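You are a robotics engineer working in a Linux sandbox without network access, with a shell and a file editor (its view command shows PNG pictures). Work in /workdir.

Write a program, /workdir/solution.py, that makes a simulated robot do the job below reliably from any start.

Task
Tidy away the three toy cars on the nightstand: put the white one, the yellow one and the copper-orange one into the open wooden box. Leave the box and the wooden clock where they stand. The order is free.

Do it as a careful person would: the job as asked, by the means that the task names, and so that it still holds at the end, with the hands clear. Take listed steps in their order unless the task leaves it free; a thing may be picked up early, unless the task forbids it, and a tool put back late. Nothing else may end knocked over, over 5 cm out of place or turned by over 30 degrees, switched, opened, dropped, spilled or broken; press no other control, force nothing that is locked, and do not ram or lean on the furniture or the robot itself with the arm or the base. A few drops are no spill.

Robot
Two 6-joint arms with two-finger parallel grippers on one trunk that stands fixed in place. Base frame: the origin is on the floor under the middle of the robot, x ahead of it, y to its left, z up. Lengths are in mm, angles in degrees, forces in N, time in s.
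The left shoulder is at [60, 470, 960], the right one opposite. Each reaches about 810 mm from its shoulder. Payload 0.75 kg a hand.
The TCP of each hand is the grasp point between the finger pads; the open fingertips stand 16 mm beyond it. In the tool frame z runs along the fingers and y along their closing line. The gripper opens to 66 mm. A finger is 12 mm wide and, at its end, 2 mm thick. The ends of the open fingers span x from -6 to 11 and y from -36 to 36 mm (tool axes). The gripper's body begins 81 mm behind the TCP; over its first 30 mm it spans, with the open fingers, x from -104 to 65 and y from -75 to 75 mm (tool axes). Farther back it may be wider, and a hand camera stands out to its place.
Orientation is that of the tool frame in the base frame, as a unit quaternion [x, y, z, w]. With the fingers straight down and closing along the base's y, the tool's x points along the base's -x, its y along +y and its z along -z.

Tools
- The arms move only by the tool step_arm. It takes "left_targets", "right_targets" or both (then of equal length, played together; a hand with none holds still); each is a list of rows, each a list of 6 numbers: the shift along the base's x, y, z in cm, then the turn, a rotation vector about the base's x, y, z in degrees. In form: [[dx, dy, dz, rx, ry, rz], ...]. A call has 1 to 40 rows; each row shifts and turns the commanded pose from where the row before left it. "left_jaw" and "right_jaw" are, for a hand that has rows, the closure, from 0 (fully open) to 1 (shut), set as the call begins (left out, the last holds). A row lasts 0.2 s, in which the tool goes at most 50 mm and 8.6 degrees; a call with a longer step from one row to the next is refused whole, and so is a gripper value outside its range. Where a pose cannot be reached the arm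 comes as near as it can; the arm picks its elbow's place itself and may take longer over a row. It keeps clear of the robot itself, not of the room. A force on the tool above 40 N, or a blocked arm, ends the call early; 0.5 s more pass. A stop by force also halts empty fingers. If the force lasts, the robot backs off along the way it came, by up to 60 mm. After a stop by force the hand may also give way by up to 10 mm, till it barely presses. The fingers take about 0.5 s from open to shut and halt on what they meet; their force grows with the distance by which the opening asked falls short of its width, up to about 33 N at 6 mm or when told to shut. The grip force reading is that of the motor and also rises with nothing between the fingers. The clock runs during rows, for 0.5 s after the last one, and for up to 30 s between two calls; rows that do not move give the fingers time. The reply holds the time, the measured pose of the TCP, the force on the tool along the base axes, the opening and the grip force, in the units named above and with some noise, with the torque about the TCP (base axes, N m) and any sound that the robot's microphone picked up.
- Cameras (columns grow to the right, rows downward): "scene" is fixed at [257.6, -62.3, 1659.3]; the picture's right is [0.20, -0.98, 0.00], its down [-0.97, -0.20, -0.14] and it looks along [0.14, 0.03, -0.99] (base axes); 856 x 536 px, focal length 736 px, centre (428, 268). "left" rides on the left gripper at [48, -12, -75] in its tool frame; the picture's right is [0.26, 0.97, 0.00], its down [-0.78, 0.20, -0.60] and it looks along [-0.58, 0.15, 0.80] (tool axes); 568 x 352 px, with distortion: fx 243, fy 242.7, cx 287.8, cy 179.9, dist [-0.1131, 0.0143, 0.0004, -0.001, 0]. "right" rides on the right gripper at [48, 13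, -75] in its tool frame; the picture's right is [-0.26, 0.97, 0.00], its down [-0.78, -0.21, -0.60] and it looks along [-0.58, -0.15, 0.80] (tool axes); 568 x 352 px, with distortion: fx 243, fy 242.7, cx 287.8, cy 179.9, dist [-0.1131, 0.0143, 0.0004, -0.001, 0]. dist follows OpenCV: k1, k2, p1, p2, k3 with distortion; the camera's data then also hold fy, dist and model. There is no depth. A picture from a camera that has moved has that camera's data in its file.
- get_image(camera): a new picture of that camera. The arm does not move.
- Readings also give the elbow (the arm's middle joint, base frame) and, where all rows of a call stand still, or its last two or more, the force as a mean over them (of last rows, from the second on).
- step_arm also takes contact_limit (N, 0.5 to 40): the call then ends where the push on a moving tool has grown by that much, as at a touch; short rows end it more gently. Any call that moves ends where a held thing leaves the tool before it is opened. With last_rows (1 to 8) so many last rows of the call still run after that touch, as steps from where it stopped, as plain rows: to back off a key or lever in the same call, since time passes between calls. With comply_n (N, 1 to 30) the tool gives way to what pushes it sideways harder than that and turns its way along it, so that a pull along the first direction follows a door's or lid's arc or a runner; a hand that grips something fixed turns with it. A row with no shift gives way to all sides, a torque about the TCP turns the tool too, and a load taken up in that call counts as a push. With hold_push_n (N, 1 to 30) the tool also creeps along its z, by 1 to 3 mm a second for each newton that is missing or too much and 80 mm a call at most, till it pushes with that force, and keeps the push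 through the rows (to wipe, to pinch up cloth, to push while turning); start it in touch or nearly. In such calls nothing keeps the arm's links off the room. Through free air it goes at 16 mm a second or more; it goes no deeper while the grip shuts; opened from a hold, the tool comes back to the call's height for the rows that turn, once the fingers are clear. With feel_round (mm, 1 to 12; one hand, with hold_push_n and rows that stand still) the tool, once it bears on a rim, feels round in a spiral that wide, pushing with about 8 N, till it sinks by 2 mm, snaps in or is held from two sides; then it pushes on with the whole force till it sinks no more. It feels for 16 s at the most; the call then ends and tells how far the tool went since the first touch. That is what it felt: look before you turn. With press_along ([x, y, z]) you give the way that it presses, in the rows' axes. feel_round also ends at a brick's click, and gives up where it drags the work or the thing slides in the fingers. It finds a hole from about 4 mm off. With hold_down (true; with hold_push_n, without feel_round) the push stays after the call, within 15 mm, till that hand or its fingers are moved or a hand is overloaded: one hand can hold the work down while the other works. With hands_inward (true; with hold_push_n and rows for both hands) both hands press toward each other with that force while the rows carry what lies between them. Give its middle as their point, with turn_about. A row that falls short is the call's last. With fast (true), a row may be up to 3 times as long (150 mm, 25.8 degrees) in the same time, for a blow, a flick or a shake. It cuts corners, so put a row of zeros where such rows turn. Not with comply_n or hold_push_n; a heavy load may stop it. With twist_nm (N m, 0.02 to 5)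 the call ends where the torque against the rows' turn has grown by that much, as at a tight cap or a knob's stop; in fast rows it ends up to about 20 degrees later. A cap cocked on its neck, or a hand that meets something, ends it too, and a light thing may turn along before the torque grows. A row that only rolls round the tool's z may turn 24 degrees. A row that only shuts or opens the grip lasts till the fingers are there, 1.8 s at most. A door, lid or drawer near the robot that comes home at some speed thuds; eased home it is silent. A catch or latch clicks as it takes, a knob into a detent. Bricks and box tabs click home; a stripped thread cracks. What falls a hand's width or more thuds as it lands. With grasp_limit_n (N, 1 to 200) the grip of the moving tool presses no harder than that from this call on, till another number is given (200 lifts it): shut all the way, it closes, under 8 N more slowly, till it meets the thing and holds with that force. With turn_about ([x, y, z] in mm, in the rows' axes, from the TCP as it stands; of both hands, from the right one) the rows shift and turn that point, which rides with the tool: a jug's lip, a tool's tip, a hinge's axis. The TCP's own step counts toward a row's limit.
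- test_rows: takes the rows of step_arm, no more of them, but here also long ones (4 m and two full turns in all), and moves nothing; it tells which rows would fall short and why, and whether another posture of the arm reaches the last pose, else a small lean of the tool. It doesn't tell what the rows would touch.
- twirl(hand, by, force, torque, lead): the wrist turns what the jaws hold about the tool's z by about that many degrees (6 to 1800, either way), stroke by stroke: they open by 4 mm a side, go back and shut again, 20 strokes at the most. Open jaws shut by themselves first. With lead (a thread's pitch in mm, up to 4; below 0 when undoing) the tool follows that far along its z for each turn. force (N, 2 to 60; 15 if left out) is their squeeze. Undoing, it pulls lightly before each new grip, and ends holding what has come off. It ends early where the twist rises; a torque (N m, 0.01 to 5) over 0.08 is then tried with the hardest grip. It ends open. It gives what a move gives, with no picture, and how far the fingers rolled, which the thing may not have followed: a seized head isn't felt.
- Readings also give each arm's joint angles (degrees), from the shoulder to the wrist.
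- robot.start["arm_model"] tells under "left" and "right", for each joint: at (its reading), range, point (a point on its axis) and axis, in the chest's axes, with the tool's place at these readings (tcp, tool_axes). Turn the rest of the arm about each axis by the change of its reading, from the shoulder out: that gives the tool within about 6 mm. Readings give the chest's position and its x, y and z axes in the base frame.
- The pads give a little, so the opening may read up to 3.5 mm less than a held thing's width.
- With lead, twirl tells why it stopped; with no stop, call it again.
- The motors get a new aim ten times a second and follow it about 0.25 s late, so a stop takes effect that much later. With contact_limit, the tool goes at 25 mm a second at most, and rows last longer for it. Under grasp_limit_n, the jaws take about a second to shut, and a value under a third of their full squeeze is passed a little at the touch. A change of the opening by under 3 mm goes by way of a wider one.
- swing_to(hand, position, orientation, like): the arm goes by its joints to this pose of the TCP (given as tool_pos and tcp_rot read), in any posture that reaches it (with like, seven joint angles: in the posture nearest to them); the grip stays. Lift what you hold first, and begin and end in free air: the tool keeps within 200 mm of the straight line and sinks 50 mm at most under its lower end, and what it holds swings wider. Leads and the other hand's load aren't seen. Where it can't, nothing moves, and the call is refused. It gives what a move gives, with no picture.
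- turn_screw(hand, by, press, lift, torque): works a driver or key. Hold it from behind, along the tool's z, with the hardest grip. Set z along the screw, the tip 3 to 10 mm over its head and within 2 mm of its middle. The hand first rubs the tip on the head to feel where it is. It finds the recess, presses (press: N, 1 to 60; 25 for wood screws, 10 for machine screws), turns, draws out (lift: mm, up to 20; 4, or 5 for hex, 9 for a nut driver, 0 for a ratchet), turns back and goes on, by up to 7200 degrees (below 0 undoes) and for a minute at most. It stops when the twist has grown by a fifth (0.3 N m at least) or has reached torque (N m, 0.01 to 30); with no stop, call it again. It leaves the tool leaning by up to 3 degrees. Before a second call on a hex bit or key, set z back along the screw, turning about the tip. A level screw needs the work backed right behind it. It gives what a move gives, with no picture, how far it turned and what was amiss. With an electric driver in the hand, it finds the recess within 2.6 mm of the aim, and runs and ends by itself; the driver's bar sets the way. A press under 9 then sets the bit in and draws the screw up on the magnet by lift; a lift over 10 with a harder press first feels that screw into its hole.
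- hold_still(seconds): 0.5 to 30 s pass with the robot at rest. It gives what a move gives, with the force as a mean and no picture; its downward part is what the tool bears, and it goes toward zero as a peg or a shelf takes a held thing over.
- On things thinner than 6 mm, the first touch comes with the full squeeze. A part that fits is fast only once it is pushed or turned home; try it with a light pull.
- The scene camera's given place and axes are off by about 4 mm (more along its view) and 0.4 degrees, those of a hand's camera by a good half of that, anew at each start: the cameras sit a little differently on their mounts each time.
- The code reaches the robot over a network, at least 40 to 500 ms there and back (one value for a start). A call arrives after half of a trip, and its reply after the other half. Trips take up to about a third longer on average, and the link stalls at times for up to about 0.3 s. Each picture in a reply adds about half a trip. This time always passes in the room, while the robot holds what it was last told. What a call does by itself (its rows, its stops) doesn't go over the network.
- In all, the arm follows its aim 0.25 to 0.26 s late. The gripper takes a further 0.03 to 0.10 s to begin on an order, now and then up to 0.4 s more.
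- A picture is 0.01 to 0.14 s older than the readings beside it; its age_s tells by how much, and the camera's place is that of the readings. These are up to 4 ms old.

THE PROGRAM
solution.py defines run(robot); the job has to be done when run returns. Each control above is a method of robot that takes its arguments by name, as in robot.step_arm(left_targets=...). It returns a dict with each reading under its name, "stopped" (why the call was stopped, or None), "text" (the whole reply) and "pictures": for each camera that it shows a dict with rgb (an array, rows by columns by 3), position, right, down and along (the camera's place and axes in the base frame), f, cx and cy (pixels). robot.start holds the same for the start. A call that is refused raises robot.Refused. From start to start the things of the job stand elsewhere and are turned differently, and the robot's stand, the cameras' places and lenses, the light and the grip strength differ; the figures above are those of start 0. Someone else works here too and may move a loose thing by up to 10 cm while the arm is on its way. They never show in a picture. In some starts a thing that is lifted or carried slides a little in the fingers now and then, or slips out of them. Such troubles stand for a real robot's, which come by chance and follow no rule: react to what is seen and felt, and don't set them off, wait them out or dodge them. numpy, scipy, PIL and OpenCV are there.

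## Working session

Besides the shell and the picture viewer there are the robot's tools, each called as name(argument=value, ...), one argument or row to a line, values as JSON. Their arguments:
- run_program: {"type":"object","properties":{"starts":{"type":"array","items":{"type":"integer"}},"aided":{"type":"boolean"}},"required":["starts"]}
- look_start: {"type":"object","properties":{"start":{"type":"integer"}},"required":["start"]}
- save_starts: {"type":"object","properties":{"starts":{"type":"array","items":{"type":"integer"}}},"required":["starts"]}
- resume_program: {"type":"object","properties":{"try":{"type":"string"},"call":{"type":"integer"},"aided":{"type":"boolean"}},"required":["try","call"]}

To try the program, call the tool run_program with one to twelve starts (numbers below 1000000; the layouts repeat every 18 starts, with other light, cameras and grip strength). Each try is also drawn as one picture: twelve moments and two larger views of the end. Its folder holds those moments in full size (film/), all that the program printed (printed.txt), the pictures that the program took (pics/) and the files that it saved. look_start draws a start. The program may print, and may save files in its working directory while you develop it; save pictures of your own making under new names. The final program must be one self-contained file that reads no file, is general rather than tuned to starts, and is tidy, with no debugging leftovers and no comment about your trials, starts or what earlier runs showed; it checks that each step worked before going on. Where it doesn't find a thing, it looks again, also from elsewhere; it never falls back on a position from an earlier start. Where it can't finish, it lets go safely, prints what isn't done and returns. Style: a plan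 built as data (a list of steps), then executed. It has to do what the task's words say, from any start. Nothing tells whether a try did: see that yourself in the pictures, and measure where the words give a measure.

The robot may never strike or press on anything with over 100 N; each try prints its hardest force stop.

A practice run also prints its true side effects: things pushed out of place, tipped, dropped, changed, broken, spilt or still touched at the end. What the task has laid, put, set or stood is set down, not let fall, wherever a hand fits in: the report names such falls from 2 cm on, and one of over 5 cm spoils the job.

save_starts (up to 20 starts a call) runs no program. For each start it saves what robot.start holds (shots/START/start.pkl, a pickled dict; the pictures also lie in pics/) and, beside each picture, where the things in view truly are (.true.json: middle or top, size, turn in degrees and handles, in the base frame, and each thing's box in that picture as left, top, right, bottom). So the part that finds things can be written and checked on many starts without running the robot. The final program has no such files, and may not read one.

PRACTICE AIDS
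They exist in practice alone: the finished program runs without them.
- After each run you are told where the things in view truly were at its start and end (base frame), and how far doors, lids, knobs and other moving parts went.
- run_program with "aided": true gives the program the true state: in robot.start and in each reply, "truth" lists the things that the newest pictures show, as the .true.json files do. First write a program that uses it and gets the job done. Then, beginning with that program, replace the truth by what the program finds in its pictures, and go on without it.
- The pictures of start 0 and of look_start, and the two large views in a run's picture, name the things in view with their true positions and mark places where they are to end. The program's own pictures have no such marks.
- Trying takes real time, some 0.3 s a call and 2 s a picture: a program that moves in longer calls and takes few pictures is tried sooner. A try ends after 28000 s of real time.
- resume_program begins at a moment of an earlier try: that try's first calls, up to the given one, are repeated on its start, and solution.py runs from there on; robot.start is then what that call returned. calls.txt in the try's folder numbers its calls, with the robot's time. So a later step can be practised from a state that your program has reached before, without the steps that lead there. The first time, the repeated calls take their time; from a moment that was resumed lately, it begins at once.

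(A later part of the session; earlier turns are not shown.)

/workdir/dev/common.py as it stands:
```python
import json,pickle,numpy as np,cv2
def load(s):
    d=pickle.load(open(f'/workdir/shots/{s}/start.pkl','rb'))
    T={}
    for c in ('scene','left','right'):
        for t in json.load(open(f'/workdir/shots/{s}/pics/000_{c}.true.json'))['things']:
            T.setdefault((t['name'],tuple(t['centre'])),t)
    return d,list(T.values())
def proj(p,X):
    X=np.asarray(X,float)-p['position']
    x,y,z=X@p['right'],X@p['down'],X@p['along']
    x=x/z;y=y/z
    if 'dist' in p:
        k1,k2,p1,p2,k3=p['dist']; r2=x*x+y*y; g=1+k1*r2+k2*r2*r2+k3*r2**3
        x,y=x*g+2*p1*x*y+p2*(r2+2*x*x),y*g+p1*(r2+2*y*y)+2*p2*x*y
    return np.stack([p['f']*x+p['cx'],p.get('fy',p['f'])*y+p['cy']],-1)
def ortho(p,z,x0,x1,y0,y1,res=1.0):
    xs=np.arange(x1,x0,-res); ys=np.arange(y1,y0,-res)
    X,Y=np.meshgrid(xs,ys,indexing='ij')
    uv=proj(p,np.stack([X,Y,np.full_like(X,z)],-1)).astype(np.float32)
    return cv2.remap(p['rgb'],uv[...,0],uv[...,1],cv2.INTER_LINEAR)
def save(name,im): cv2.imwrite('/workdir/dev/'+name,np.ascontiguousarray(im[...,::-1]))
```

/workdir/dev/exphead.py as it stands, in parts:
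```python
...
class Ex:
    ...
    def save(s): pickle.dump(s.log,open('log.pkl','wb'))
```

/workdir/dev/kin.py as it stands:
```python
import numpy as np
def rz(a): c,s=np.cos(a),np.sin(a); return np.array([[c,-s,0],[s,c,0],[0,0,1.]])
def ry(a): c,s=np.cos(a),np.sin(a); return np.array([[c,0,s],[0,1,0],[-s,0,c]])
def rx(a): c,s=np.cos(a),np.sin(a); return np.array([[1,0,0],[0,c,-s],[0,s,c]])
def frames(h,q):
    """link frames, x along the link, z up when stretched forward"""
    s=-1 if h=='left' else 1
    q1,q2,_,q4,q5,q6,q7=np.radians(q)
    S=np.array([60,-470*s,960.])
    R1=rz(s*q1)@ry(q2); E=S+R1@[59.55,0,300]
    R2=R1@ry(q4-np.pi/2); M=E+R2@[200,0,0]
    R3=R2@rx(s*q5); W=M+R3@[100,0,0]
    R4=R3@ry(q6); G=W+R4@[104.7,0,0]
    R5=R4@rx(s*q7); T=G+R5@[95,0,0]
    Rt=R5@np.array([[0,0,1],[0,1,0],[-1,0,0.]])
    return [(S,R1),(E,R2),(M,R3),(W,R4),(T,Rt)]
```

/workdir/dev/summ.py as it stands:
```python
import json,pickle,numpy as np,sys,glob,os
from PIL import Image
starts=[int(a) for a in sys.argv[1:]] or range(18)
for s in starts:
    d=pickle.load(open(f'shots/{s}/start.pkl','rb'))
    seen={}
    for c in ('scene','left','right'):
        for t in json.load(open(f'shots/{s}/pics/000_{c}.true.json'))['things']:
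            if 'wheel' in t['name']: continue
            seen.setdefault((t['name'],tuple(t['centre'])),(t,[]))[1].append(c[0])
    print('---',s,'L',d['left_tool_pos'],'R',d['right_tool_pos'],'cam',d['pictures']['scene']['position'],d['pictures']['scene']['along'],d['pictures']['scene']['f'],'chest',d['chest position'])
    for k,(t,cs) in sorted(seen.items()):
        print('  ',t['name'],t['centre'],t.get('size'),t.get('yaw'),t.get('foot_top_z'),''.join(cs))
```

run_program(
  starts=[16,4],
)

```text
start 16: the program ran to its end; ended at 149 s after 94 calls; force stops 0; side effects: none; picture: runs/004_start16/film.png
truly, at the start (base frame, mm): toy car middle [361.0, 68.0, 703.0], turned -122.0 degrees; wooden box middle [424.0, -164.0, 724.0], turned 5.0 degrees; toy car middle [498.0, 45.0, 703.0], turned 6.0 degrees; toy car middle [455.0, -346.0, 703.0], turned -41.0 degrees; wooden clock middle [575.0, -372.0, 791.0], turned -90.0 degrees; rear wheel middle [439.0, -332.0, 697.0], turned to 0.0 degrees (shut 0.0, open 360.0); front wheel middle [471.0, -360.0, 697.0], turned to 0.0 degrees (shut 0.0, open 360.0); front wheel middle [350.0, 50.0, 697.0], turned to 0.0 degrees (shut 0.0, open 360.0); rear wheel middle [372.0, 86.0, 697.0], turned to 0.0 degrees (shut 0.0, open 360.0); cage pendant middle [470.0, -130.0, 1248.0], turned -90.0 degrees; rear wheel middle [477.0, 43.0, 697.0], turned to -0.0 degrees (shut 0.0, open 360.0); front wheel middle [519.0, 47.0, 697.0], turned to -0.0 degrees (shut 0.0, open 360.0); top nightstand drawer middle [417.0, -179.0, 523.0], slid to -0.0 (shut 0.0, open 250.0)
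truly, at the end (base frame, mm): toy car middle [361.0, 68.0, 703.0], turned -122.0 degrees; wooden box middle [424.0, -164.0, 724.0], turned 5.0 degrees; toy car middle [498.0, 45.0, 703.0], turned 6.0 degrees; toy car middle [455.0, -346.0, 703.0], turned -41.0 degrees; rear wheel middle [477.0, 43.0, 697.0], turned to -0.0 degrees (shut 0.0, open 360.0); front wheel middle [519.0, 47.0, 697.0], turned to -0.0 degrees (shut 0.0, open 360.0); rear wheel middle [372.0, 86.0, 697.0], turned to 0.0 degrees (shut 0.0, open 360.0); front wheel middle [350.0, 50.0, 697.0], turned to 0.0 degrees (shut 0.0, open 360.0); rear wheel middle [439.0, -332.0, 697.0], turned to 0.0 degrees (shut 0.0, open 360.0); front wheel middle [471.0, -360.0, 697.0], turned to 0.0 degrees (shut 0.0, open 360.0); top nightstand drawer middle [417.0, -179.0, 523.0], slid to -0.0 (shut 0.0, open 250.0); wooden clock middle [575.0, -372.0, 791.0], turned -90.0 degrees; cage pendant middle [470.0, -130.0, 1248.0], turned -90.0 degrees
truly, parts that move: rear wheel turns from 0 (shut) to 360 (open) degrees: 0 at the start, 0 to 0 on the way, 0 at the end; front wheel turns from 0 (shut) to 360 (open) degrees: 0 at the start, 0 to 0 on the way, 0 at the end; front wheel turns from 0 (shut) to 360 (open) degrees: 0 at the start, 0 to 0 on the way, 0 at the end; rear wheel turns from 0 (shut) to 360 (open) degrees: 0 at the start, 0 to 0 on the way, 0 at the end; rear wheel turns from 0 (shut) to 360 (open) degrees: -0 at the start, -0 to -0 on the way, -0 at the end; front wheel turns from 0 (shut) to 360 (open) degrees: -0 at the start, -0 to -0 on the way, -0 at the end; top nightstand drawer slides from 0 (shut) to 250 (open) mm: -0 at the start, -0 to -0 on the way, -0 at the end
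3  0.7 -1.3] [-0.1  0.4  0.3] F [2.6, 8.0, -0.4] gap 66.0 0.1 []
j t 120.8 stop None pos [ 298.6 -122.   851.8] err [-0.8  1.1 -2.2] [0.1 0.5 0.2] F [4.8, 8.6, -1.1] gap 66.0 0.1 []
j t 122.1 stop None pos [ 298.3 -129.   848.1] err [-0.4  1.2 -3.9] [0.  0.4 0.3] F [4.4, 10.1, -5.4] gap 66.0 0.1 []
j t 123.7 stop None pos [ 294.4 -111.3  857. ] err [-1.1 -5.1 -0.1] [-0.1  0.1  0.2] F [-4.7, -8.3, 0.4] gap 66.0 0.1 []
j t 125.4 stop None pos [ 314.1 -121.7  858.7] err [-1.3 -0.2  1.4] [0.4 0.4 0.3] F [1.0, 0.8, 2.7] gap 66.0 0.0 []
j t 126.6 stop None pos [ 314.1 -123.6  857.6] err [0.7 2.  5.3] [ 1.2 -0.3  0.4] F [0.4, 2.8, 2.8] gap 66.0 0.1 []
j t 127.9 stop None pos [ 315.9 -126.5  856.9] err [-1.7 -1.   1.6] [0.5 0.2 0.2] F [-1.5, -1.2, 3.0] gap 66.0 0.1 []
j t 129.7 stop None pos [ 282.  -122.2  847.5] err [ 0.3 -2.3  2.9] [ 0.4 -0.4  0.4] F [-4.8, -10.1, 0.3] gap 66.0 0.1 []
j t 131.6 stop None pos [ 309.8 -115.5  846.7] err [-3.4 -2.2  0.9] [0.1 0.1 0.4] F [-6.9, -9.1, 2.7] gap 66.0 0.2 []
j t 132.7 stop None pos [ 312.4 -113.8  846.3] err [-2.5 -1.1  2. ] [0.6 0.3 0.2] F [-7.4, -8.5, 3.1] gap 66.0 0.0 []
j t 134.1 stop None pos [ 312.1 -116.7  841.9] err [-2.3 -0.9  2. ] [0.5 0.1 0.3] F [-6.7, -10.0, 2.1] gap 66.0 0.0 []
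j t 135.8 stop None pos [ 289.8 -133.5  826.6] err [ 0.6 -1.2 -6.5] [-0.3  0.6  0.2] F [7.5, 9.8, -8.1] gap 66.0 0.0 []
j t 137.3 stop None pos [ 286.4 -128.5  826.7] err [-0.3 -1.6 -1. ] [ 0.2  0.6 -0.2] F [3.5, 4.3, -0.6] gap 66.0 0.0 []
j t 138.4 stop None pos [ 285.9 -126.8  827.1] err [-1.4 -4.5 -3.6] [-0.3  1.  -0.1] F [1.5, 0.5, -1.9] gap 66.0 0.0 []
j t 139.8 stop None pos [ 288.  -126.   827.8] err [-4.3 -4.6 -7.4] [-0.8  1.   0.3] F [-0.2, 0.3, -5.7] gap 66.0 0.0 []
j t 141.3 stop None pos [ 285.2 -143.8  827. ] err [-4.3 -3.2 -8.5] [-0.8  0.7  0.5] F [-0.8, 2.5, -9.1] gap 66.0 0.2 []
j t 143.2 stop None pos [ 300.3 -113.   845.7] err [-2.3 -6.4 -5.9] [-1.   0.8  0.1] F [-0.5, -4.8, -3.8] gap 66.0 0.1 []
j t 144.3 stop None pos [ 302.5 -110.5  847.3] err [-4.  -5.1 -8. ] [-0.7  0.9  0.5] F [-1.9, -1.1, -4.7] gap 66.0 0.2 []
j t 145.6 stop None pos [ 303.6 -112.5  847.4] err [-3.3 -3.7 -7.4] [-0.8  0.7  0.6] F [-0.2, -0.8, -6.2] gap 66.0 0.1 []
j t 147.2 stop None pos [ 288.8 -113.1  842.9] err [-0.3 -2.5 -1.3] [ 0.  -0.1  0.3] F [-2.8, -4.7, -1.6] gap 66.0 0.1 []
j t 149.1 stop None pos [ 308.4 -132.1  842.6] err [-2.  -0.6 -8. ] [-0.4  0.7  0.2] F [5.9, 10.8, -6.4] gap 66.0 0.1 []

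start 4: the program ran to its end; ended at 160 s after 94 calls; force stops 0; side effects: none; picture: runs/004_start4/film.png
truly, at the start (base frame, mm): toy car middle [314.0, -33.0, 703.0], turned 154.0 degrees; wooden box middle [497.0, -205.0, 724.0], turned 81.0 degrees; toy car middle [492.0, 70.0, 703.0], turned -175.0 degrees; toy car middle [361.0, -384.0, 703.0], turned -79.0 degrees; cage pendant middle [470.0, -130.0, 1248.0], turned -90.0 degrees; rear wheel middle [357.0, -363.0, 697.0], turned to 0.0 degrees (shut 0.0, open 360.0); front wheel middle [365.0, -405.0, 697.0], turned to 0.0 degrees (shut 0.0, open 360.0); wooden clock middle [616.0, -401.0, 791.0], turned -90.0 degrees; front wheel middle [295.0, -24.0, 697.0], turned to 0.0 degrees (shut 0.0, open 360.0); rear wheel middle [333.0, -42.0, 697.0], turned to 0.0 degrees (shut 0.0, open 360.0); front wheel middle [471.0, 68.0, 697.0], turned to -0.0 degrees (shut 0.0, open 360.0); rear wheel middle [513.0, 72.0, 697.0], turned to -0.0 degrees (shut 0.0, open 360.0)
truly, at the end (base frame, mm): toy car middle [314.0, -33.0, 703.0], turned 154.0 degrees; wooden box middle [497.0, -205.0, 724.0], turned 81.0 degrees; toy car middle [492.0, 70.0, 703.0], turned -175.0 degrees; toy car middle [361.0, -384.0, 703.0], turned -79.0 degrees; rear wheel middle [513.0, 72.0, 697.0], turned to -0.0 degrees (shut 0.0, open 360.0); front wheel middle [471.0, 68.0, 697.0], turned to -0.0 degrees (shut 0.0, open 360.0); rear wheel middle [333.0, -42.0, 697.0], turned to 0.0 degrees (shut 0.0, open 360.0); front wheel middle [295.0, -24.0, 697.0], turned to 0.0 degrees (shut 0.0, open 360.0); rear wheel middle [357.0, -363.0, 697.0], turned to 0.0 degrees (shut 0.0, open 360.0); front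 wheel middle [365.0, -405.0, 697.0], turned to 0.0 degrees (shut 0.0, open 360.0); top nightstand drawer middle [417.0, -179.0, 523.0], slid to -0.0 (shut 0.0, open 250.0); cage pendant middle [470.0, -130.0, 1248.0], turned -90.0 degrees; wooden clock middle [616.0, -401.0, 791.0], turned -90.0 degrees
truly, parts that move: rear wheel turns from 0 (shut) to 360 (open) degrees: 0 at the start, 0 to 0 on the way, 0 at the end; front wheel turns from 0 (shut) to 360 (open) degrees: 0 at the start, 0 to 0 on the way, 0 at the end; front wheel turns from 0 (shut) to 360 (open) degrees: 0 at the start, 0 to 0 on the way, 0 at the end; rear wheel turns from 0 (shut) to 360 (open) degrees: 0 at the start, 0 to 0 on the way, 0 at the end; front wheel turns from 0 (shut) to 360 (open) degrees: -0 at the start, -0 to -0 on the way, -0 at the end; rear wheel turns from 0 (shut) to 360 (open) degrees: -0 at the start, -0 to -0 on the way, -0 at the end; top nightstand drawer slides from 0 (shut) to 250 (open) mm: -0 at the start, -0 to -0 on the way, -0 at the end
 7.2, 0.6] gap 66.2 0.1 []
j t 129.6 stop None pos [ 297.4 -122.   851.5] err [-2.   1.1 -2.5] [-0.   0.4  0.3] F [4.2, 7.9, -1.5] gap 66.2 0.2 []
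j t 131.1 stop None pos [ 296.2 -130.5  845.9] err [-2.5 -0.3 -6.1] [-0.1  0.5  0.1] F [5.5, 12.0, -5.7] gap 66.2 0.1 []
j t 132.7 stop None pos [ 293.3 -110.6  856.4] err [-2.2 -4.4 -0.7] [-0.2 -0.2  0.3] F [-5.6, -10.8, 3.7] gap 66.2 0.0 []
j t 134.6 stop None pos [ 313.9 -121.4  858.3] err [-1.5  0.1  1. ] [ 0.6 -0.   0.3] F [-2.4, -5.3, 2.3] gap 66.2 0.1 []
j t 135.8 stop None pos [ 312.3 -124.1  856.1] err [-1.1  1.5  3.8] [ 0.8 -0.2  0.5] F [-3.8, -3.1, 3.2] gap 66.2 0.1 []
j t 137.2 stop None pos [ 314.4 -125.7  855.8] err [-3.2 -0.2  0.5] [0.5 0.2 0.2] F [-4.6, -5.7, 2.0] gap 66.2 0.1 []
j t 139.2 stop None pos [ 280.2 -122.5  846.5] err [-1.5 -2.6  1.9] [ 0.3 -0.1  0.1] F [-7.4, -10.5, 1.9] gap 66.2 0.1 []
j t 141.2 stop None pos [ 307.8 -116.5  845. ] err [-5.4 -3.2 -0.8] [-0.1  0.2  0.4] F [-7.6, -8.9, 3.7] gap 66.2 0.0 []
j t 142.7 stop None pos [ 310.4 -115.8  843.4] err [-4.5 -3.1 -0.9] [ 0.3  0.1 -0. ] F [-7.9, -10.7, 1.6] gap 66.2 0.1 []
j t 144.1 stop None pos [ 309.7 -118.1  839.7] err [-4.7 -2.3 -0.2] [ 0.3 -0.1  0.4] F [-7.6, -11.6, 1.6] gap 66.2 0.1 []
j t 145.9 stop None pos [ 288.2 -134.6  823.2] err [-1.  -2.3 -9.9] [-0.6  0.6 -0.1] F [8.2, 11.0, -9.3] gap 66.2 0.0 []
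j t 147.5 stop None pos [ 285.3 -128.6  824.1] err [-1.4 -1.7 -3.6] [-0.1  0.8 -0.2] F [5.0, 8.3, -0.6] gap 66.2 0.0 []
j t 148.7 stop None pos [ 284.7 -126.1  824.8] err [-2.6 -3.8 -5.9] [-0.5  0.9 -0.2] F [2.3, 2.5, -2.0] gap 66.2 0.0 []
j t 150.1 stop None pos [ 286.6 -125.5  825.6] err [-5.7 -4.1 -9.6] [-1.   0.8  0.4] F [1.6, 3.0, -6.0] gap 66.2 0.0 []
j t 151.5 stop None pos [ 282.9 -144.7  822.3] err [ -6.6  -4.1 -13.2] [-1.2  0.8  0.4] F [0.0, 2.3, -10.7] gap 66.2 0.1 []
j t 153.5 stop None pos [ 299.  -112.8  841.2] err [ -3.6  -6.2 -10.4] [-1.   0.9 -0. ] F [-2.5, -5.3, -2.7] gap 66.2 0.0 []
j t 154.9 stop None pos [ 300.4 -111.3  842.4] err [ -6.1  -5.9 -12.9] [-1.3  1.1  0.1] F [-1.1, -1.4, -6.8] gap 66.2 0.1 []
j t 156.3 stop None pos [ 302.  -113.   842.5] err [ -4.9  -4.2 -12.3] [-1.   1.   0.4] F [1.4, 2.5, -7.8] gap 66.2 0.1 []
j t 157.9 stop None pos [ 287.4 -113.4  838.6] err [-1.7 -2.8 -5.6] [-0.3 -0.1  0.2] F [2.4, 2.6, -2.9] gap 66.2 0.1 []
j t 159.9 stop None pos [ 306.9 -132.6  838.7] err [ -3.5  -1.1 -11.9] [-0.8  0.7  0.4] F [7.3, 11.9, -9.1] gap 66.2 0.1 []
```

```bash
cd /workdir/dev; cat > a5.py <<'E'
import pickle,numpy as np,cv2
im=np.full((4*220,6*260,3),255,np.uint8)
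for row,(s,h) in enumerate([(16,'left'),(16,'right'),(4,'left'),(4,'right')]):
    D=[d for d in pickle.load(open(f'../runs/004_start{s}/j.pkl','rb')) if d[0]==h]
    dq=np.array([d[2]-d[1] for d in D]); e=np.array([d[3]-d[2] for d in D])
    for j in range(6):
        ox,oy=j*260+130,row*220+110
        cv2.line(im,(ox-120,oy),(ox+120,oy),(180,)*3);cv2.line(im,(ox,oy-100),(ox,oy+100),(180,)*3)
        for t in(-2,-1,1,2): cv2.line(im,(ox-4,oy-t*45),(ox+4,oy-t*45),(0,)*3)
        for i in range(len(D)): cv2.circle(im,(int(ox+np.clip(dq[i,j]*25,-120,120)),int(oy-e[i,j]*45)),2,(255,0,0) if i<22 else (0,0,255),-1)
        cv2.putText(im,f'{s}{h} j{j}',(ox-120,oy-90),0,.4,(0,0,0))
cv2.imwrite('z.png',im)
E
python3 a5.py
```

```text
(no output)
```

View /workdir/dev/z.png

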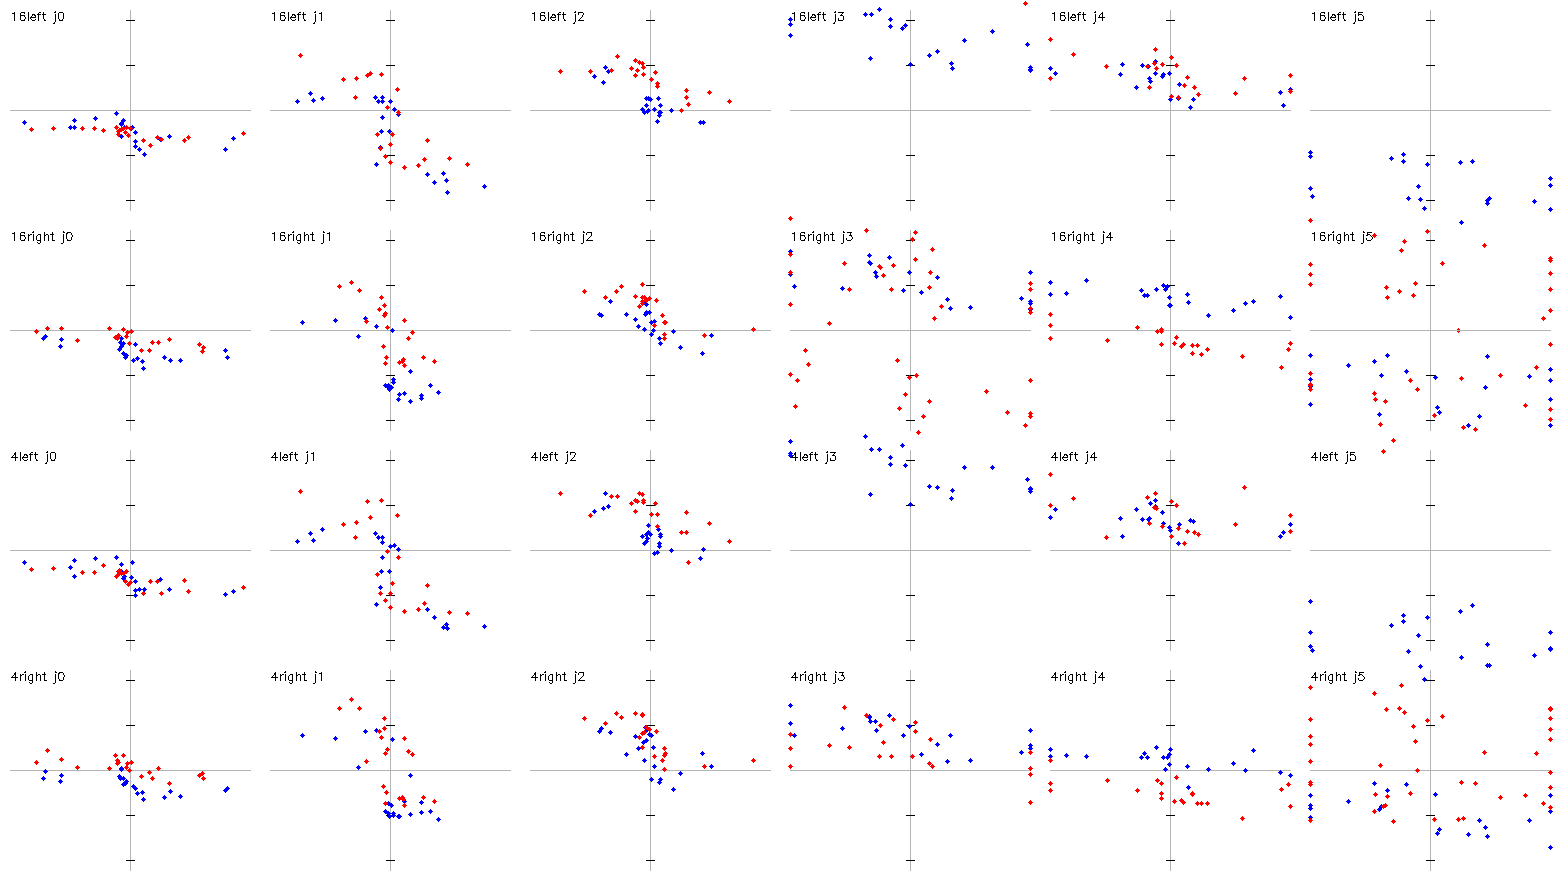

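save_starts(
  starts=[18,19,20,21,22,23,24,25,26,27,28,29,30,31,32,33,34,35],
)

```text
shots/18: start.pkl, pics/000_scene.true.json, pics/000_right.true.json, pics/000_left.true.json
shots/19: start.pkl, pics/000_scene.true.json, pics/000_right.true.json, pics/000_left.true.json
shots/20: start.pkl, pics/000_scene.true.json, pics/000_right.true.json, pics/000_left.true.json
shots/21: start.pkl, pics/000_scene.true.json, pics/000_right.true.json, pics/000_left.true.json
shots/22: start.pkl, pics/000_scene.true.json, pics/000_right.true.json, pics/000_left.true.json
shots/23: start.pkl, pics/000_scene.true.json, pics/000_right.true.json, pics/000_left.true.json
shots/24: start.pkl, pics/000_scene.true.json, pics/000_right.true.json, pics/000_left.true.json
shots/25: start.pkl, pics/000_scene.true.json, pics/000_right.true.json, pics/000_left.true.json
shots/26: start.pkl, pics/000_scene.true.json, pics/000_right.true.json, pics/000_left.true.json
shots/27: start.pkl, pics/000_scene.true.json, pics/000_right.true.json, pics/000_left.true.json
shots/28: start.pkl, pics/000_scene.true.json, pics/000_right.true.json, pics/000_left.true.json
shots/29: start.pkl, pics/000_scene.true.json, pics/000_right.true.json, pics/000_left.true.json
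shots/30: start.pkl, pics/000_scene.true.json, pics/000_right.true.json, pics/000_left.true.json
shots/31: start.pkl, pics/000_scene.true.json, pics/000_right.true.json, pics/000_left.true.json
shots/32: start.pkl, pics/000_scene.true.json, pics/000_right.true.json, pics/000_left.true.json
shots/33: start.pkl, pics/000_scene.true.json, pics/000_right.true.json, pics/000_left.true.json
shots/34: start.pkl, pics/000_scene.true.json, pics/000_right.true.json, pics/000_left.true.json
shots/35: start.pkl, pics/000_scene.true.json, pics/000_right.true.json, pics/000_left.true.json
```

```bash
cd /workdir/dev; cat > a6.py <<'E'
from common import *
from kin import rz
import collections
S=collections.defaultdict(list)
def feat(p,X):
    uv=proj(p,X).astype(np.float32); v=cv2.remap(p['rgb'],uv[None,:,0],uv[None,:,1],cv2.INTER_LINEAR)[0].astype(float)
    v=v[v.sum(1)>0]
    if not len(v): return np.full(3,np.nan)
    l=np.log(v+8); return np.median(np.c_[l.mean(1),l[:,0]-l[:,1],l[:,1]-l[:,2]],0)
def grid(xs,ys,z): return np.array([(x,y,z) for x in xs for y in ys],float)
for s in range(36):
    d,T=load(s);p=d['pictures']['scene'];g=lambda n:[t for t in T if n in t['name']]
    at=lambda t,X:X@rz(np.radians(t['yaw'])).T+[*t['centre'][:2],0]
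    L=dict(g('pend')[0]);L['yaw']+=90
    ref=feat(p,at(L,grid(range(-190,170,10),range(-310,220,10),691))); S['table'].append(ref)
    B=g('box')[0]
    S['rim'].append(feat(p,at(B,np.r_[grid([-65,65],range(-100,100,5),757),grid(range(-60,60,5),[-107,107],757)]))-ref)
    S['boxfloor'].append(feat(p,at(B,grid(range(-40,41,5),range(-80,80,5),701)))-ref)
    for K in g('clock'):S['clock'].append(feat(p,at(K,grid(range(-55,56,5),range(-20,21,5),875)))-ref)
    S['floor'].append(feat(p,at(L,grid(range(-100,100,5),range(240,260,5),691)))-ref)
    S['wall'].append(feat(p,at(L,grid(range(200,230,5),range(-200,150,5),691)))-ref)
    for c in g('toy'):
        f=feat(p,at(c,np.r_[grid(range(16,32,3),[-4,0,4],704),grid(range(-9,0,3),[-3,0,3],711),grid([-33],[-6,0,6],710)]))-ref
        S['yellow' if f[2]>.5 else 'copper' if f[1]>.1 else 'white'].append(f)
for k,v in S.items():
    v=np.array(v);print(k,len(v)); 
    for n,c in zip('Lab',v.T): print('   ',n,np.nanpercentile(c,[0,10,50,90,100]).round(2))
E
python3 a6.py; python3 summ.py 18 27 29 | cut -c1-150
```

```text
table 36
    L [4.16 4.38 4.6  4.77 4.87]
    a [0.07 0.12 0.15 0.2  0.23]
    b [0.06 0.09 0.13 0.17 0.18]
rim 36
    L [-0.44 -0.3   0.05  0.28  0.54]
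    a [-0.08  0.03  0.06  0.08  0.09]
    b [-0.03  0.05  0.08  0.1   0.11]
boxfloor 36
    L [-0.33 -0.28 -0.14 -0.07  0.02]
    a [-0.09  0.09  0.11  0.13  0.15]
    b [-0.05  0.11  0.13  0.15  0.16]
floor 36
    L [-0.81 -0.48 -0.18  0.09  0.14]
    a [-0.11 -0.09  0.1   0.16  0.18]
    b [-0.07 -0.04  0.01  0.05  0.07]
wall 36
    L [-0.36 -0.18  0.2   0.46  0.7 ]
    a [-0.09 -0.07 -0.04 -0.02  0.  ]
    b [-0.04 -0.03 -0.02  0.    0.01]
white 54
    L [-0.67 -0.19  0.7   0.96  1.13]
    a [-0.2  -0.17 -0.11  0.08  0.1 ]
    b [-0.16 -0.14 -0.07  0.11  0.44]
yellow 31
    L [-0.22 -0.06  0.25  0.43  0.48]
    a [-0.08  0.02  0.06  0.1   0.1 ]
    b [0.52 0.59 0.86 1.01 1.08]
clock 26
    L [-0.79 -0.54  0.02  0.21  0.42]
    a [-0.1  -0.09  0.19  0.25  0.26]
    b [-0.07 -0.05  0.21  0.28  0.29]
copper 23
    L [-0.22 -0.07  0.31  0.51  0.57]
    a [0.12 0.13 0.18 0.22 0.25]
    b [0.04 0.08 0.11 0.14 0.16]Traceback (most recent call last):
  File "/workdir/dev/summ.py", line 5, in <module>
    d=pickle.load(open(f'shots/{s}/start.pkl','rb'))
                  ~~~~^^^^^^^^^^^^^^^^^^^^^^^^^^^^^
FileNotFoundError: [Errno 2] No such file or directory: 'shots/18/start.pkl'
```

```bash
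cd /workdir; python3 dev/summ.py 18 19 27 29 | cut -c1-150; python3 -c "
from PIL import Image
im=Image.new('RGB',(428*4,268*5))
for i in range(18):
    im.paste(Image.open(f'shots/{18+i}/pics/000_scene.png').resize((428,268),Image.LANCZOS),((i%4)*428,(i//4)*268))
im.save('dev/z.png')
"
```

```text
--- 18 L [347.0, 70.2, 1013.2] R [247.9, -150.8, 985.3] cam [ 250.6 -432.9 1965. ] [ 0.0762  0.289  -0.9543] 736.3 chest [0.0, 0.1, 959.8]
   cage pendant [520.0, -130.0, 1248.0] [311.0, 312.0, 483.0] -90.0 [1007.0, 1490.0] slr
   toy car [396.0, 11.0, 703.0] [72.0, 28.0, 16.0] -129.0 [695.0, 711.0] slr
   toy car [485.0, 61.0, 703.0] [72.0, 28.0, 16.0] 144.0 [695.0, 711.0] slr
   toy car [486.0, -292.0, 703.0] [72.0, 28.0, 16.0] -104.0 [695.0, 711.0] slr
   wooden box [441.0, -136.0, 724.0] [140.0, 224.0, 66.0] 80.0 [691.0, 757.0] slr
--- 19 L [289.1, -8.1, 941.2] R [343.0, -419.7, 987.9] cam [ 200.2 -223.1 1703.6] [ 0.06    0.0798 -0.995 ] 601.2 chest [-0.1, -0.0, 960.0]
   cage pendant [470.0, -180.0, 1248.0] [311.0, 312.0, 483.0] -90.0 [1007.0, 1490.0] slr
   toy car [337.0, -470.0, 703.0] [72.0, 28.0, 16.0] 93.0 [695.0, 711.0] slr
   toy car [353.0, -10.0, 703.0] [72.0, 28.0, 16.0] -10.0 [695.0, 711.0] slr
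   toy car [444.0, 5.0, 703.0] [72.0, 28.0, 16.0] -77.0 [695.0, 711.0] slr
   wooden box [370.0, -206.0, 724.0] [140.0, 224.0, 66.0] 20.0 [691.0, 757.0] slr
   wooden clock [616.0, -393.0, 791.0] [130.0, 60.0, 200.0] -90.0 [691.0, 891.0] slr
--- 27 L [195.0, 215.8, 1056.3] R [287.3, 30.2, 940.4] cam [ 527.   -42.6 1635. ] [-0.1611  0.2767 -0.9474] 736.3 chest [-0.1, 0.1, 960.1]
   cage pendant [459.0, 276.0, 1248.0] [311.0, 312.0, 483.0] -45.0 [1007.0, 1490.0] slr
   toy car [254.0, 357.0, 703.0] [72.0, 28.0, 16.0] -141.0 [695.0, 711.0] slr
   toy car [411.0, 409.0, 703.0] [72.0, 28.0, 16.0] -148.0 [695.0, 711.0] slr
   toy car [588.0, 70.0, 703.0] [72.0, 28.0, 16.0] -152.0 [695.0, 711.0] slr
   wooden box [439.0, 202.0, 724.0] [140.0, 224.0, 66.0] 101.0 [691.0, 757.0] slr
--- 29 L [289.5, 1.1, 941.0] R [387.8, -326.6, 973.6] cam [ 434.6 -148.5 1702.4] [-0.1673  0.0748 -0.9831] 602.3 chest [0.1, -0.2, 959.9]
   cage pendant [470.0, -130.0, 1248.0] [311.0, 312.0, 483.0] -90.0 [1007.0, 1490.0] slr
   toy car [304.0, 5.0, 703.0] [72.0, 28.0, 16.0] -98.0 [695.0, 711.0] slr
   toy car [464.0, 31.0, 703.0] [72.0, 28.0, 16.0] -124.0 [695.0, 711.0] slr
   toy car [472.0, -346.0, 703.0] [72.0, 28.0, 16.0] 12.0 [695.0, 711.0] slr
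   wooden box [402.0, -223.0, 724.0] [140.0, 224.0, 66.0] 81.0 [691.0, 757.0] slr
   wooden clock [566.0, -372.0, 791.0] [130.0, 60.0, 200.0] -90.0 [691.0, 891.0] slr
```

View /workdir/dev/z.png

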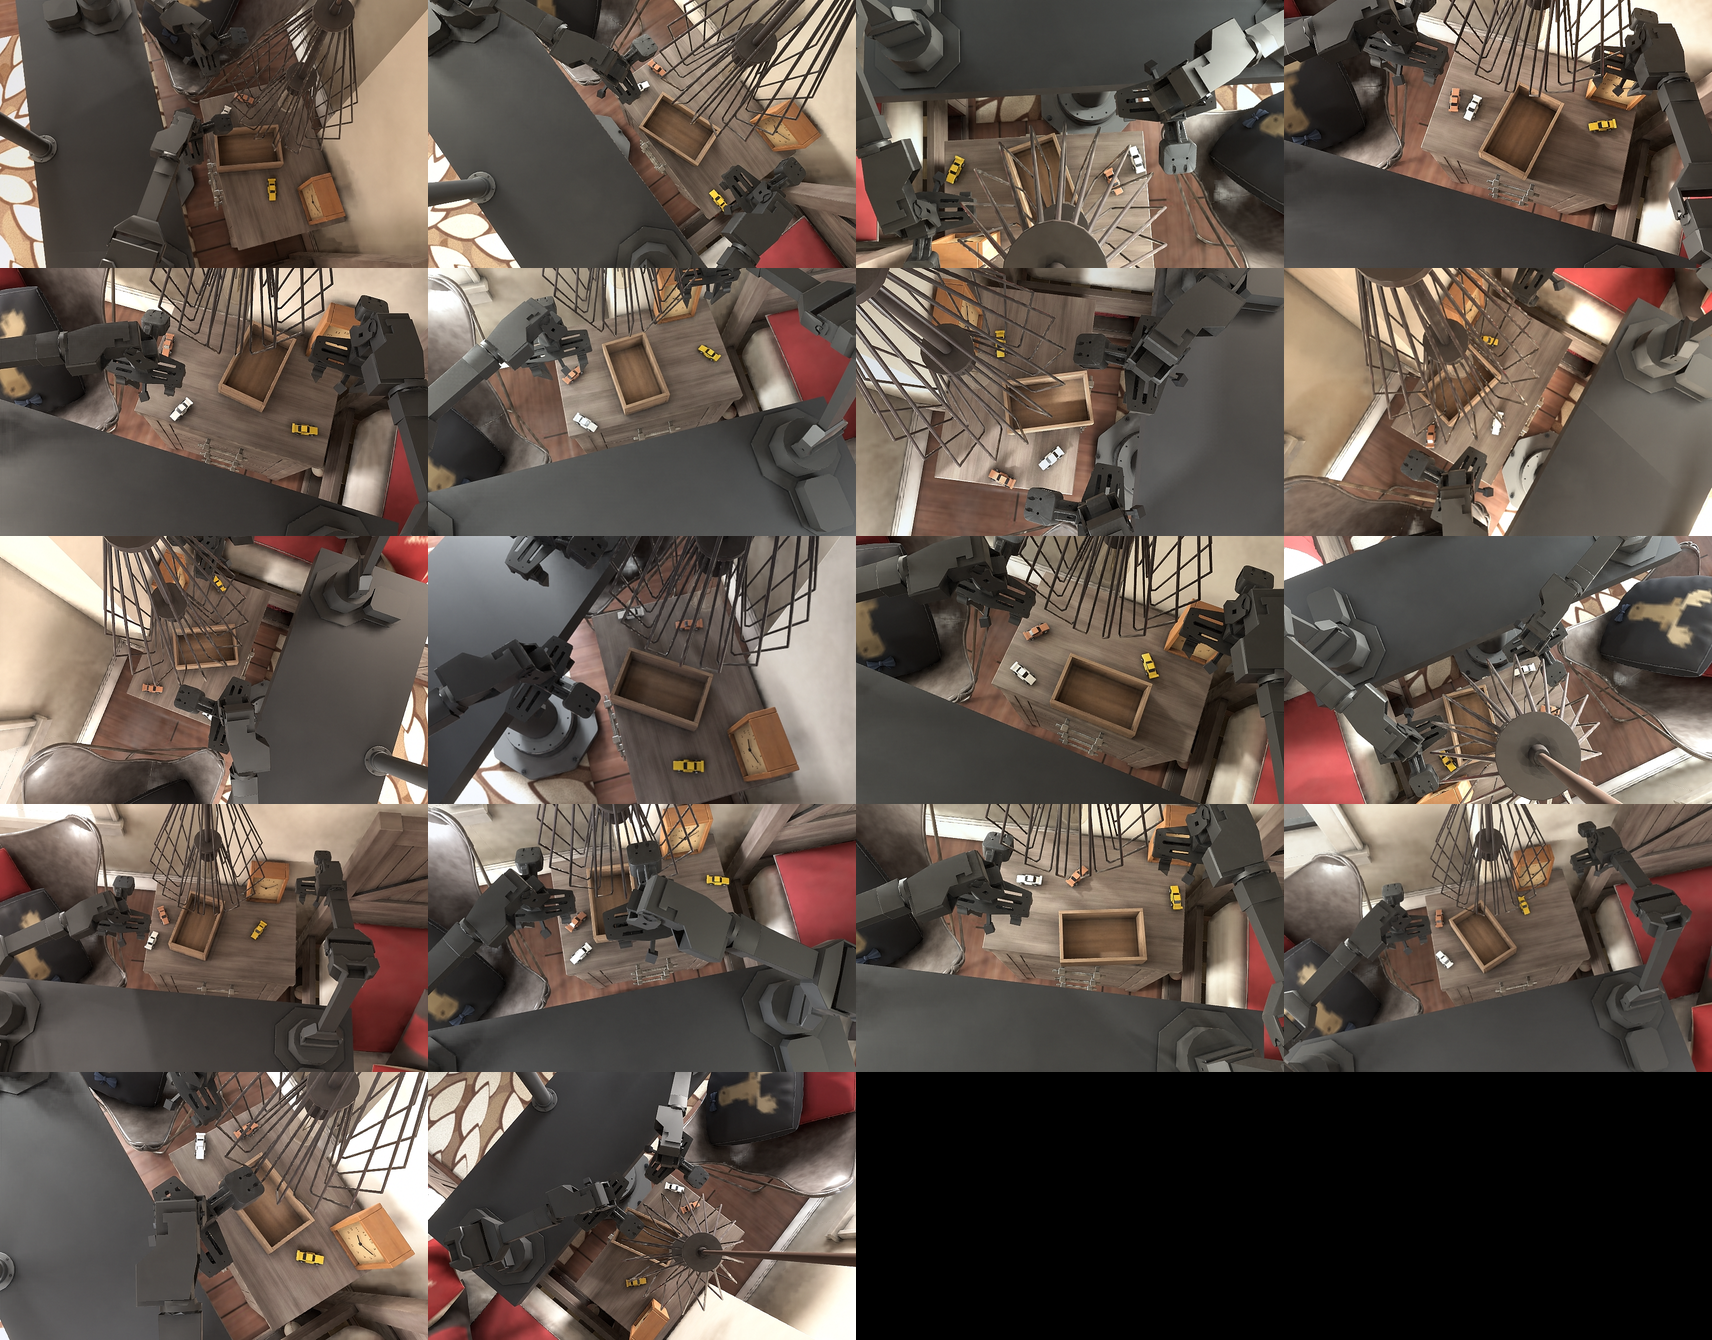

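```bash
mkdir -p /workdir/parts; cd /workdir
cat > parts/p1.py <<'E'
"""Put the three toy cars on the nightstand into the wooden box.

The program looks, builds a plan for one car as a list of steps, executes it, and looks again.
Lengths are in mm, angles in degrees, poses are 4 x 4 matrices in the robot's base frame.
"""
from dataclasses import dataclass, field
from itertools import product

import cv2
import numpy as np
from scipy.optimize import minimize
from scipy.spatial import ConvexHull
from scipy.spatial.transform import Rotation

# ---------------------------------------------------------------- shapes of the things

TOP = 691.0                                  # height of the nightstand's top
STAND = np.array([190.0, 277.0])             # half its depth and width; its x points at the wall
LAMP_OVER_STAND = np.array([10.0, 49.0])     # where the pendant hangs, in the nightstand's axes
LAMP_LOOPS = 18
LAMP_WIRE = np.array([[45, 1430], [154, 1146], [95, 1009], [88, 1009], [35, 1250]], float)  # radius, z
BOX = np.array([70.0, 112.0])                # half its width and length
BOX_WALL, BOX_FLOOR, BOX_HEIGHT = 10.0, 10.0, 66.0
CLOCK = np.array([30.0, 65.0, 100.0])        # half its depth, width and height
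CAR = np.array([36.0, 14.0, 10.0])           # half its length, width and height

# Colours as (brightness, red over green, green over blue) in logarithms, less the nightstand's.
PAINTS = {"white": (0.8, -0.11, -0.08), "yellow": (0.3, 0.06, 0.85), "copper": (0.35, 0.19, 0.11)}
DARK = (-0.9, -0.1, -0.1)


# ---------------------------------------------------------------- geometry

def turn(axis, degrees):
    """Poses that turn about the x (0), y (1) or z (2) axis."""
    angle = np.radians(np.asarray(degrees, float))
    i, j = (axis + 1) % 3, (axis + 2) % 3
    pose = np.tile(np.eye(4), angle.shape + (1, 1))
    pose[..., i, i] = pose[..., j, j] = np.cos(angle)
    pose[..., j, i] = np.sin(angle)
    pose[..., i, j] = -pose[..., j, i]
    return pose


def shift(x=0.0, y=0.0, z=0.0):
    offset = np.stack(np.broadcast_arrays(x, y, z), -1)
    pose = np.tile(np.eye(4), offset.shape[:-1] + (1, 1))
    pose[..., :3, 3] = offset
    return pose


def standing(x, y, z, yaw):
    return shift(x, y, z) @ turn(2, yaw)


def inverse(pose):
    return np.linalg.inv(pose)


def place(pose, points):
    """Points (k x 3) given in the axes of one or many poses, in the outer axes."""
    return points @ np.swapaxes(pose[..., :3, :3], -1, -2) + pose[..., None, :3, 3]


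def local(pose, points):
    return (points - pose[:3, 3]) @ pose[:3, :3]


def yaw_of(pose):
    return np.degrees(np.arctan2(pose[..., 1, 0], pose[..., 0, 0]))


def wrap(degrees, period=360.0):
    return (degrees + period / 2) % period - period / 2


def length(vectors):
    return np.sqrt(np.einsum("...i,...i->...", vectors, vectors))


def unit(vectors):
    return vectors / np.maximum(length(vectors), 1e-9)[..., None]


def apart(a, b):
    return length(a[..., :3, 3] - b[..., :3, 3])


def combinations(*axes):
    """Every combination of the axes' values, one column for each axis."""
    return np.stack(np.meshgrid(*axes, indexing="ij"), -1).reshape(-1, len(axes)).astype(float)


def block_distance(points, half):
    """Signed distance from a rectangle or block that lies about the origin."""
    out = np.abs(points) - half
    return length(np.maximum(out, 0)) + np.minimum(out.max(-1), 0)


def maximise(score, spread, start=0.0, rounds=8, count=120):
    """Random search that narrows round by round; score rates many parameter rows at once."""
    random = np.random.default_rng(0)
    best = start + np.zeros(len(spread))
    middle, cover = best, np.diag(np.square(spread, dtype=float))
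    for _ in range(rounds):
        tries = np.vstack([best, random.multivariate_normal(middle, cover, count)])
        scores = score(tries)
        elite = tries[np.argsort(-scores)[:count // 8]]
        best, middle = elite[0], elite.mean(0)
        cover = 0.25 * cover + 0.75 * np.cov(elite.T)
    return best, scores.max()


def solid(corners):
    """A convex solid as the planes of its faces."""
    return np.unique(ConvexHull(np.array(corners, float)).equations.round(6), axis=0)


def block(xs, ys, zs):
    return solid(list(product(xs, ys, zs)))


def cast(solids, origin, rays):
    """For each ray: how far it goes to the first solid, which that is (-1 for none), the normal there."""
    reach = np.full(len(rays), np.inf)
    which = np.full(len(rays), -1)
    normal = np.zeros((len(rays), 3))
    for index, planes in enumerate(solids):
        slope = rays @ planes[:, :3].T
        meet = -(planes[:, :3] @ origin + planes[:, 3]) / np.where(np.abs(slope) < 1e-9, 1e-9, slope)
        entries = np.where(slope < -1e-9, meet, -np.inf)
        enter = entries.max(1)
        hit = (enter > 0) & (enter < np.where(slope < -1e-9, np.inf, meet).min(1)) & (enter < reach)
        reach[hit], which[hit], normal[hit] = enter[hit], index, planes[entries[hit].argmax(1), :3]
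    return reach, which, normal


E
cat > dev/carfit.py <<'E'
import sys; sys.path.insert(0,'/workdir/dev')
exec(open('/workdir/parts/p1.py').read())
from common import pickle,proj,save
log=dict(pickle.load(open('/workdir/runs/003_start3/log.pkl','rb')))
names='bw zb zt zf sx s0 s1 c0 c1 r0 r1 cw rw px pw pz wy'.split()
m0=np.array([10,-6,3,3,13,-6,0,-20,13,-12,4,9,8,-29,13,9,10.5])
def model(m):
    bw,zb,zt,zf,sx,s0,s1,c0,c1,r0,r1,cw,rw,px,pw,pz,wy=m
    S=[solid([(x,y,z) for y in(-bw,bw) for x,z in[(-36,zb),(36,zb),(36,zf),(c1,zt),(-36,zt)]]),block((-sx,sx),(-14,14),(s0,s1)),block((r0,r1),(-rw,rw),(9,10)),block((-36,px),(-pw,pw),(pz-1.5,pz))]
    S+=[solid(list(product((c0,c1),(-cw,cw),[zt]))+list(product((r0,r1),(-rw,rw),[9.2])))]
    a=np.arange(8)*np.pi/4
    S+=[solid([(x+6*np.cos(t),y*s,-4+6*np.sin(t)) for t in a for y in(wy,14)]) for x in(-21,21) for s in(-1,1)]
    return S
obs=[]
for tag,idx in[('r2b',[(472,-368)]),('r2',[(472,-368)]),('c2',[(430,48)]),('c7',[(420,-7),(507,65)]),('c4',[(507,65)]),('r6',[(420,-7)]),('c8',[(420,-7)])]:
    r=log['pic_'+tag];p=list(r['pictures'].values())[0]
    for t in r['truth']:
        if t['name']=='toy car' and any(np.hypot(t['centre'][0]-x,t['centre'][1]-y)<5 for x,y in idx):
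            T=standing(*t['centre'][:2],701,t['yaw']); uv=proj(p,place(T,combinations([-46,46],[-24,24],[-10,10])))
            lo=np.maximum(uv.min(0),0).astype(int);hi=np.minimum(uv.max(0),[567,351]).astype(int)
            if (hi-lo).min()<20: continue
            st=1 if (hi-lo).prod()<9000 else 2
            g=combinations(np.arange(lo[0],hi[0],st),np.arange(lo[1],hi[1],st))
            n=cv2.undistortPoints(g[:,None],np.array([[p['f'],0,p['cx']],[0,p['fy'],p['cy']],[0,0,1]]),p['dist'])[:,0]
            rays=p['along']+n[:,:1]*p['right']+n[:,1:]*p['down']
            L=np.log(p['rgb'][g[:,1].astype(int),g[:,0].astype(int)]+8.); F=np.c_[L.mean(1),3*(L[:,0]-L[:,1]),2*(L[:,1]-L[:,2])]
            obs.append(dict(p=p,T=T,rays=rays,F=F,g=g,tag=tag,x=np.zeros(6),lo=lo,hi=hi))
def pose(o,x): return o['T']@shift(*x[:3])@turn(2,x[5])@turn(0,x[3])@turn(1,x[4])
def lab(o,S,x):
    T=pose(o,x); _,w,n=cast(S,local(T,o['p']['position']),o['rays']@T[:3,:3]); return np.where(w<0,0,np.where(w<4,np.where(n[:,2]>.5,1,2),3))
def cost(o,S,x):
    l=lab(o,S,x); F=np.clip(o['F'],[3.4,-9,-9],9); c=0
    for k in range(4):
        f=F[l==k]
        if len(f): c+=((f-f.mean(0))**2).sum()
    return c/((F-F.mean(0))**2).sum()+2e-4*(x[3]**2+x[4]**2)
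m=m0.copy()
for it in range(3):
    S=model(m)
    for o in obs:
        o['x'],sc=maximise(lambda X:np.array([-cost(o,S,x) for x in X]),np.array([4,4,4,2,2,3.])*(1 if it==0 else .3),o['x'],rounds=7,count=64)
        if it==2:print(o['tag'],o['x'].round(1),round(sc,3))
    for j in range(len(m)):
        c=[]
        for d in(-1.5,-.5,0,.5,1.5):
            mm=m.copy();mm[j]+=d;S=model(mm);c.append(sum(cost(o,S,o['x']) for o in obs)+1e-4*abs(d))
        m[j]+=(-1.5,-.5,0,.5,1.5)[np.argmin(c)]
    print(dict(zip(names,m.tolist())))
ims=[]
for o in obs:
    im=o['p']['rgb'].copy(); l=lab(o,model(m),o['x']); a=im[o['lo'][1]:o['hi'][1],o['lo'][0]:o['hi'][0]]
    b=np.array([(90,90,90),(255,200,0),(180,120,0),(0,0,0)],np.uint8)[l].reshape(len(np.unique(o['g'][:,0])),-1,3).transpose(1,0,2)
    ims.append(np.vstack([cv2.resize(a,(220,260)),cv2.resize(b,(220,260))]))
save('z.png',np.hstack(ims))
E
time python3 dev/carfit.py
```

```text
{'bw': 10.5, 'zb': -4.5, 'zt': 2.5, 'zf': 1.5, 'sx': 11.5, 's0': -4.5, 's1': 0.5, 'c0': -18.5, 'c1': 12.5, 'r0': -12.5, 'r1': 4.5, 'cw': 7.5, 'rw': 8.5, 'px': -30.5, 'pw': 13.0, 'pz': 7.5, 'wy': 11.0}
{'bw': 10.5, 'zb': -4.5, 'zt': 3.0, 'zf': 1.0, 'sx': 11.5, 's0': -4.5, 's1': 0.5, 'c0': -18.5, 'c1': 12.5, 'r0': -12.5, 'r1': 4.5, 'cw': 8.0, 'rw': 9.0, 'px': -30.5, 'pw': 13.0, 'pz': 7.0, 'wy': 11.0}
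r2b [ 2.7 -0.4 -0.5  1.   2.5  0.1] -0.228
r2 [ 1.5 -1.   0.2  0.8  2.2 -0.4] -0.196
c2 [ 4.1 -1.1 -2.5  0.7 -0.3  2.1] -0.437
c7 [ 3.7  2.3 -3.8 -2.3 -1.1 -2. ] -0.25
c7 [-6.1 -1.9 -3.1 -1.2  2.9 -0.5] -0.429
c4 [ 1.4 -2.   0.6 -0.8 -0.5  1.3] -0.379
r6 [-3.7  1.1  4.9  0.7  1.2  0.4] -0.444
c8 [ 1.1 -2.5  0.6  0.8 -2.5 -5.3] -0.547
{'bw': 10.5, 'zb': -4.0, 'zt': 3.0, 'zf': 0.5, 'sx': 11.5, 's0': -4.5, 's1': 0.5, 'c0': -18.5, 'c1': 12.5, 'r0': -12.5, 'r1': 4.5, 'cw': 8.0, 'rw': 9.0, 'px': -30.0, 'pw': 13.0, 'pz': 7.0, 'wy': 11.0}
real	5m9.481s
user	4m37.273s
sys	0m29.972s
```

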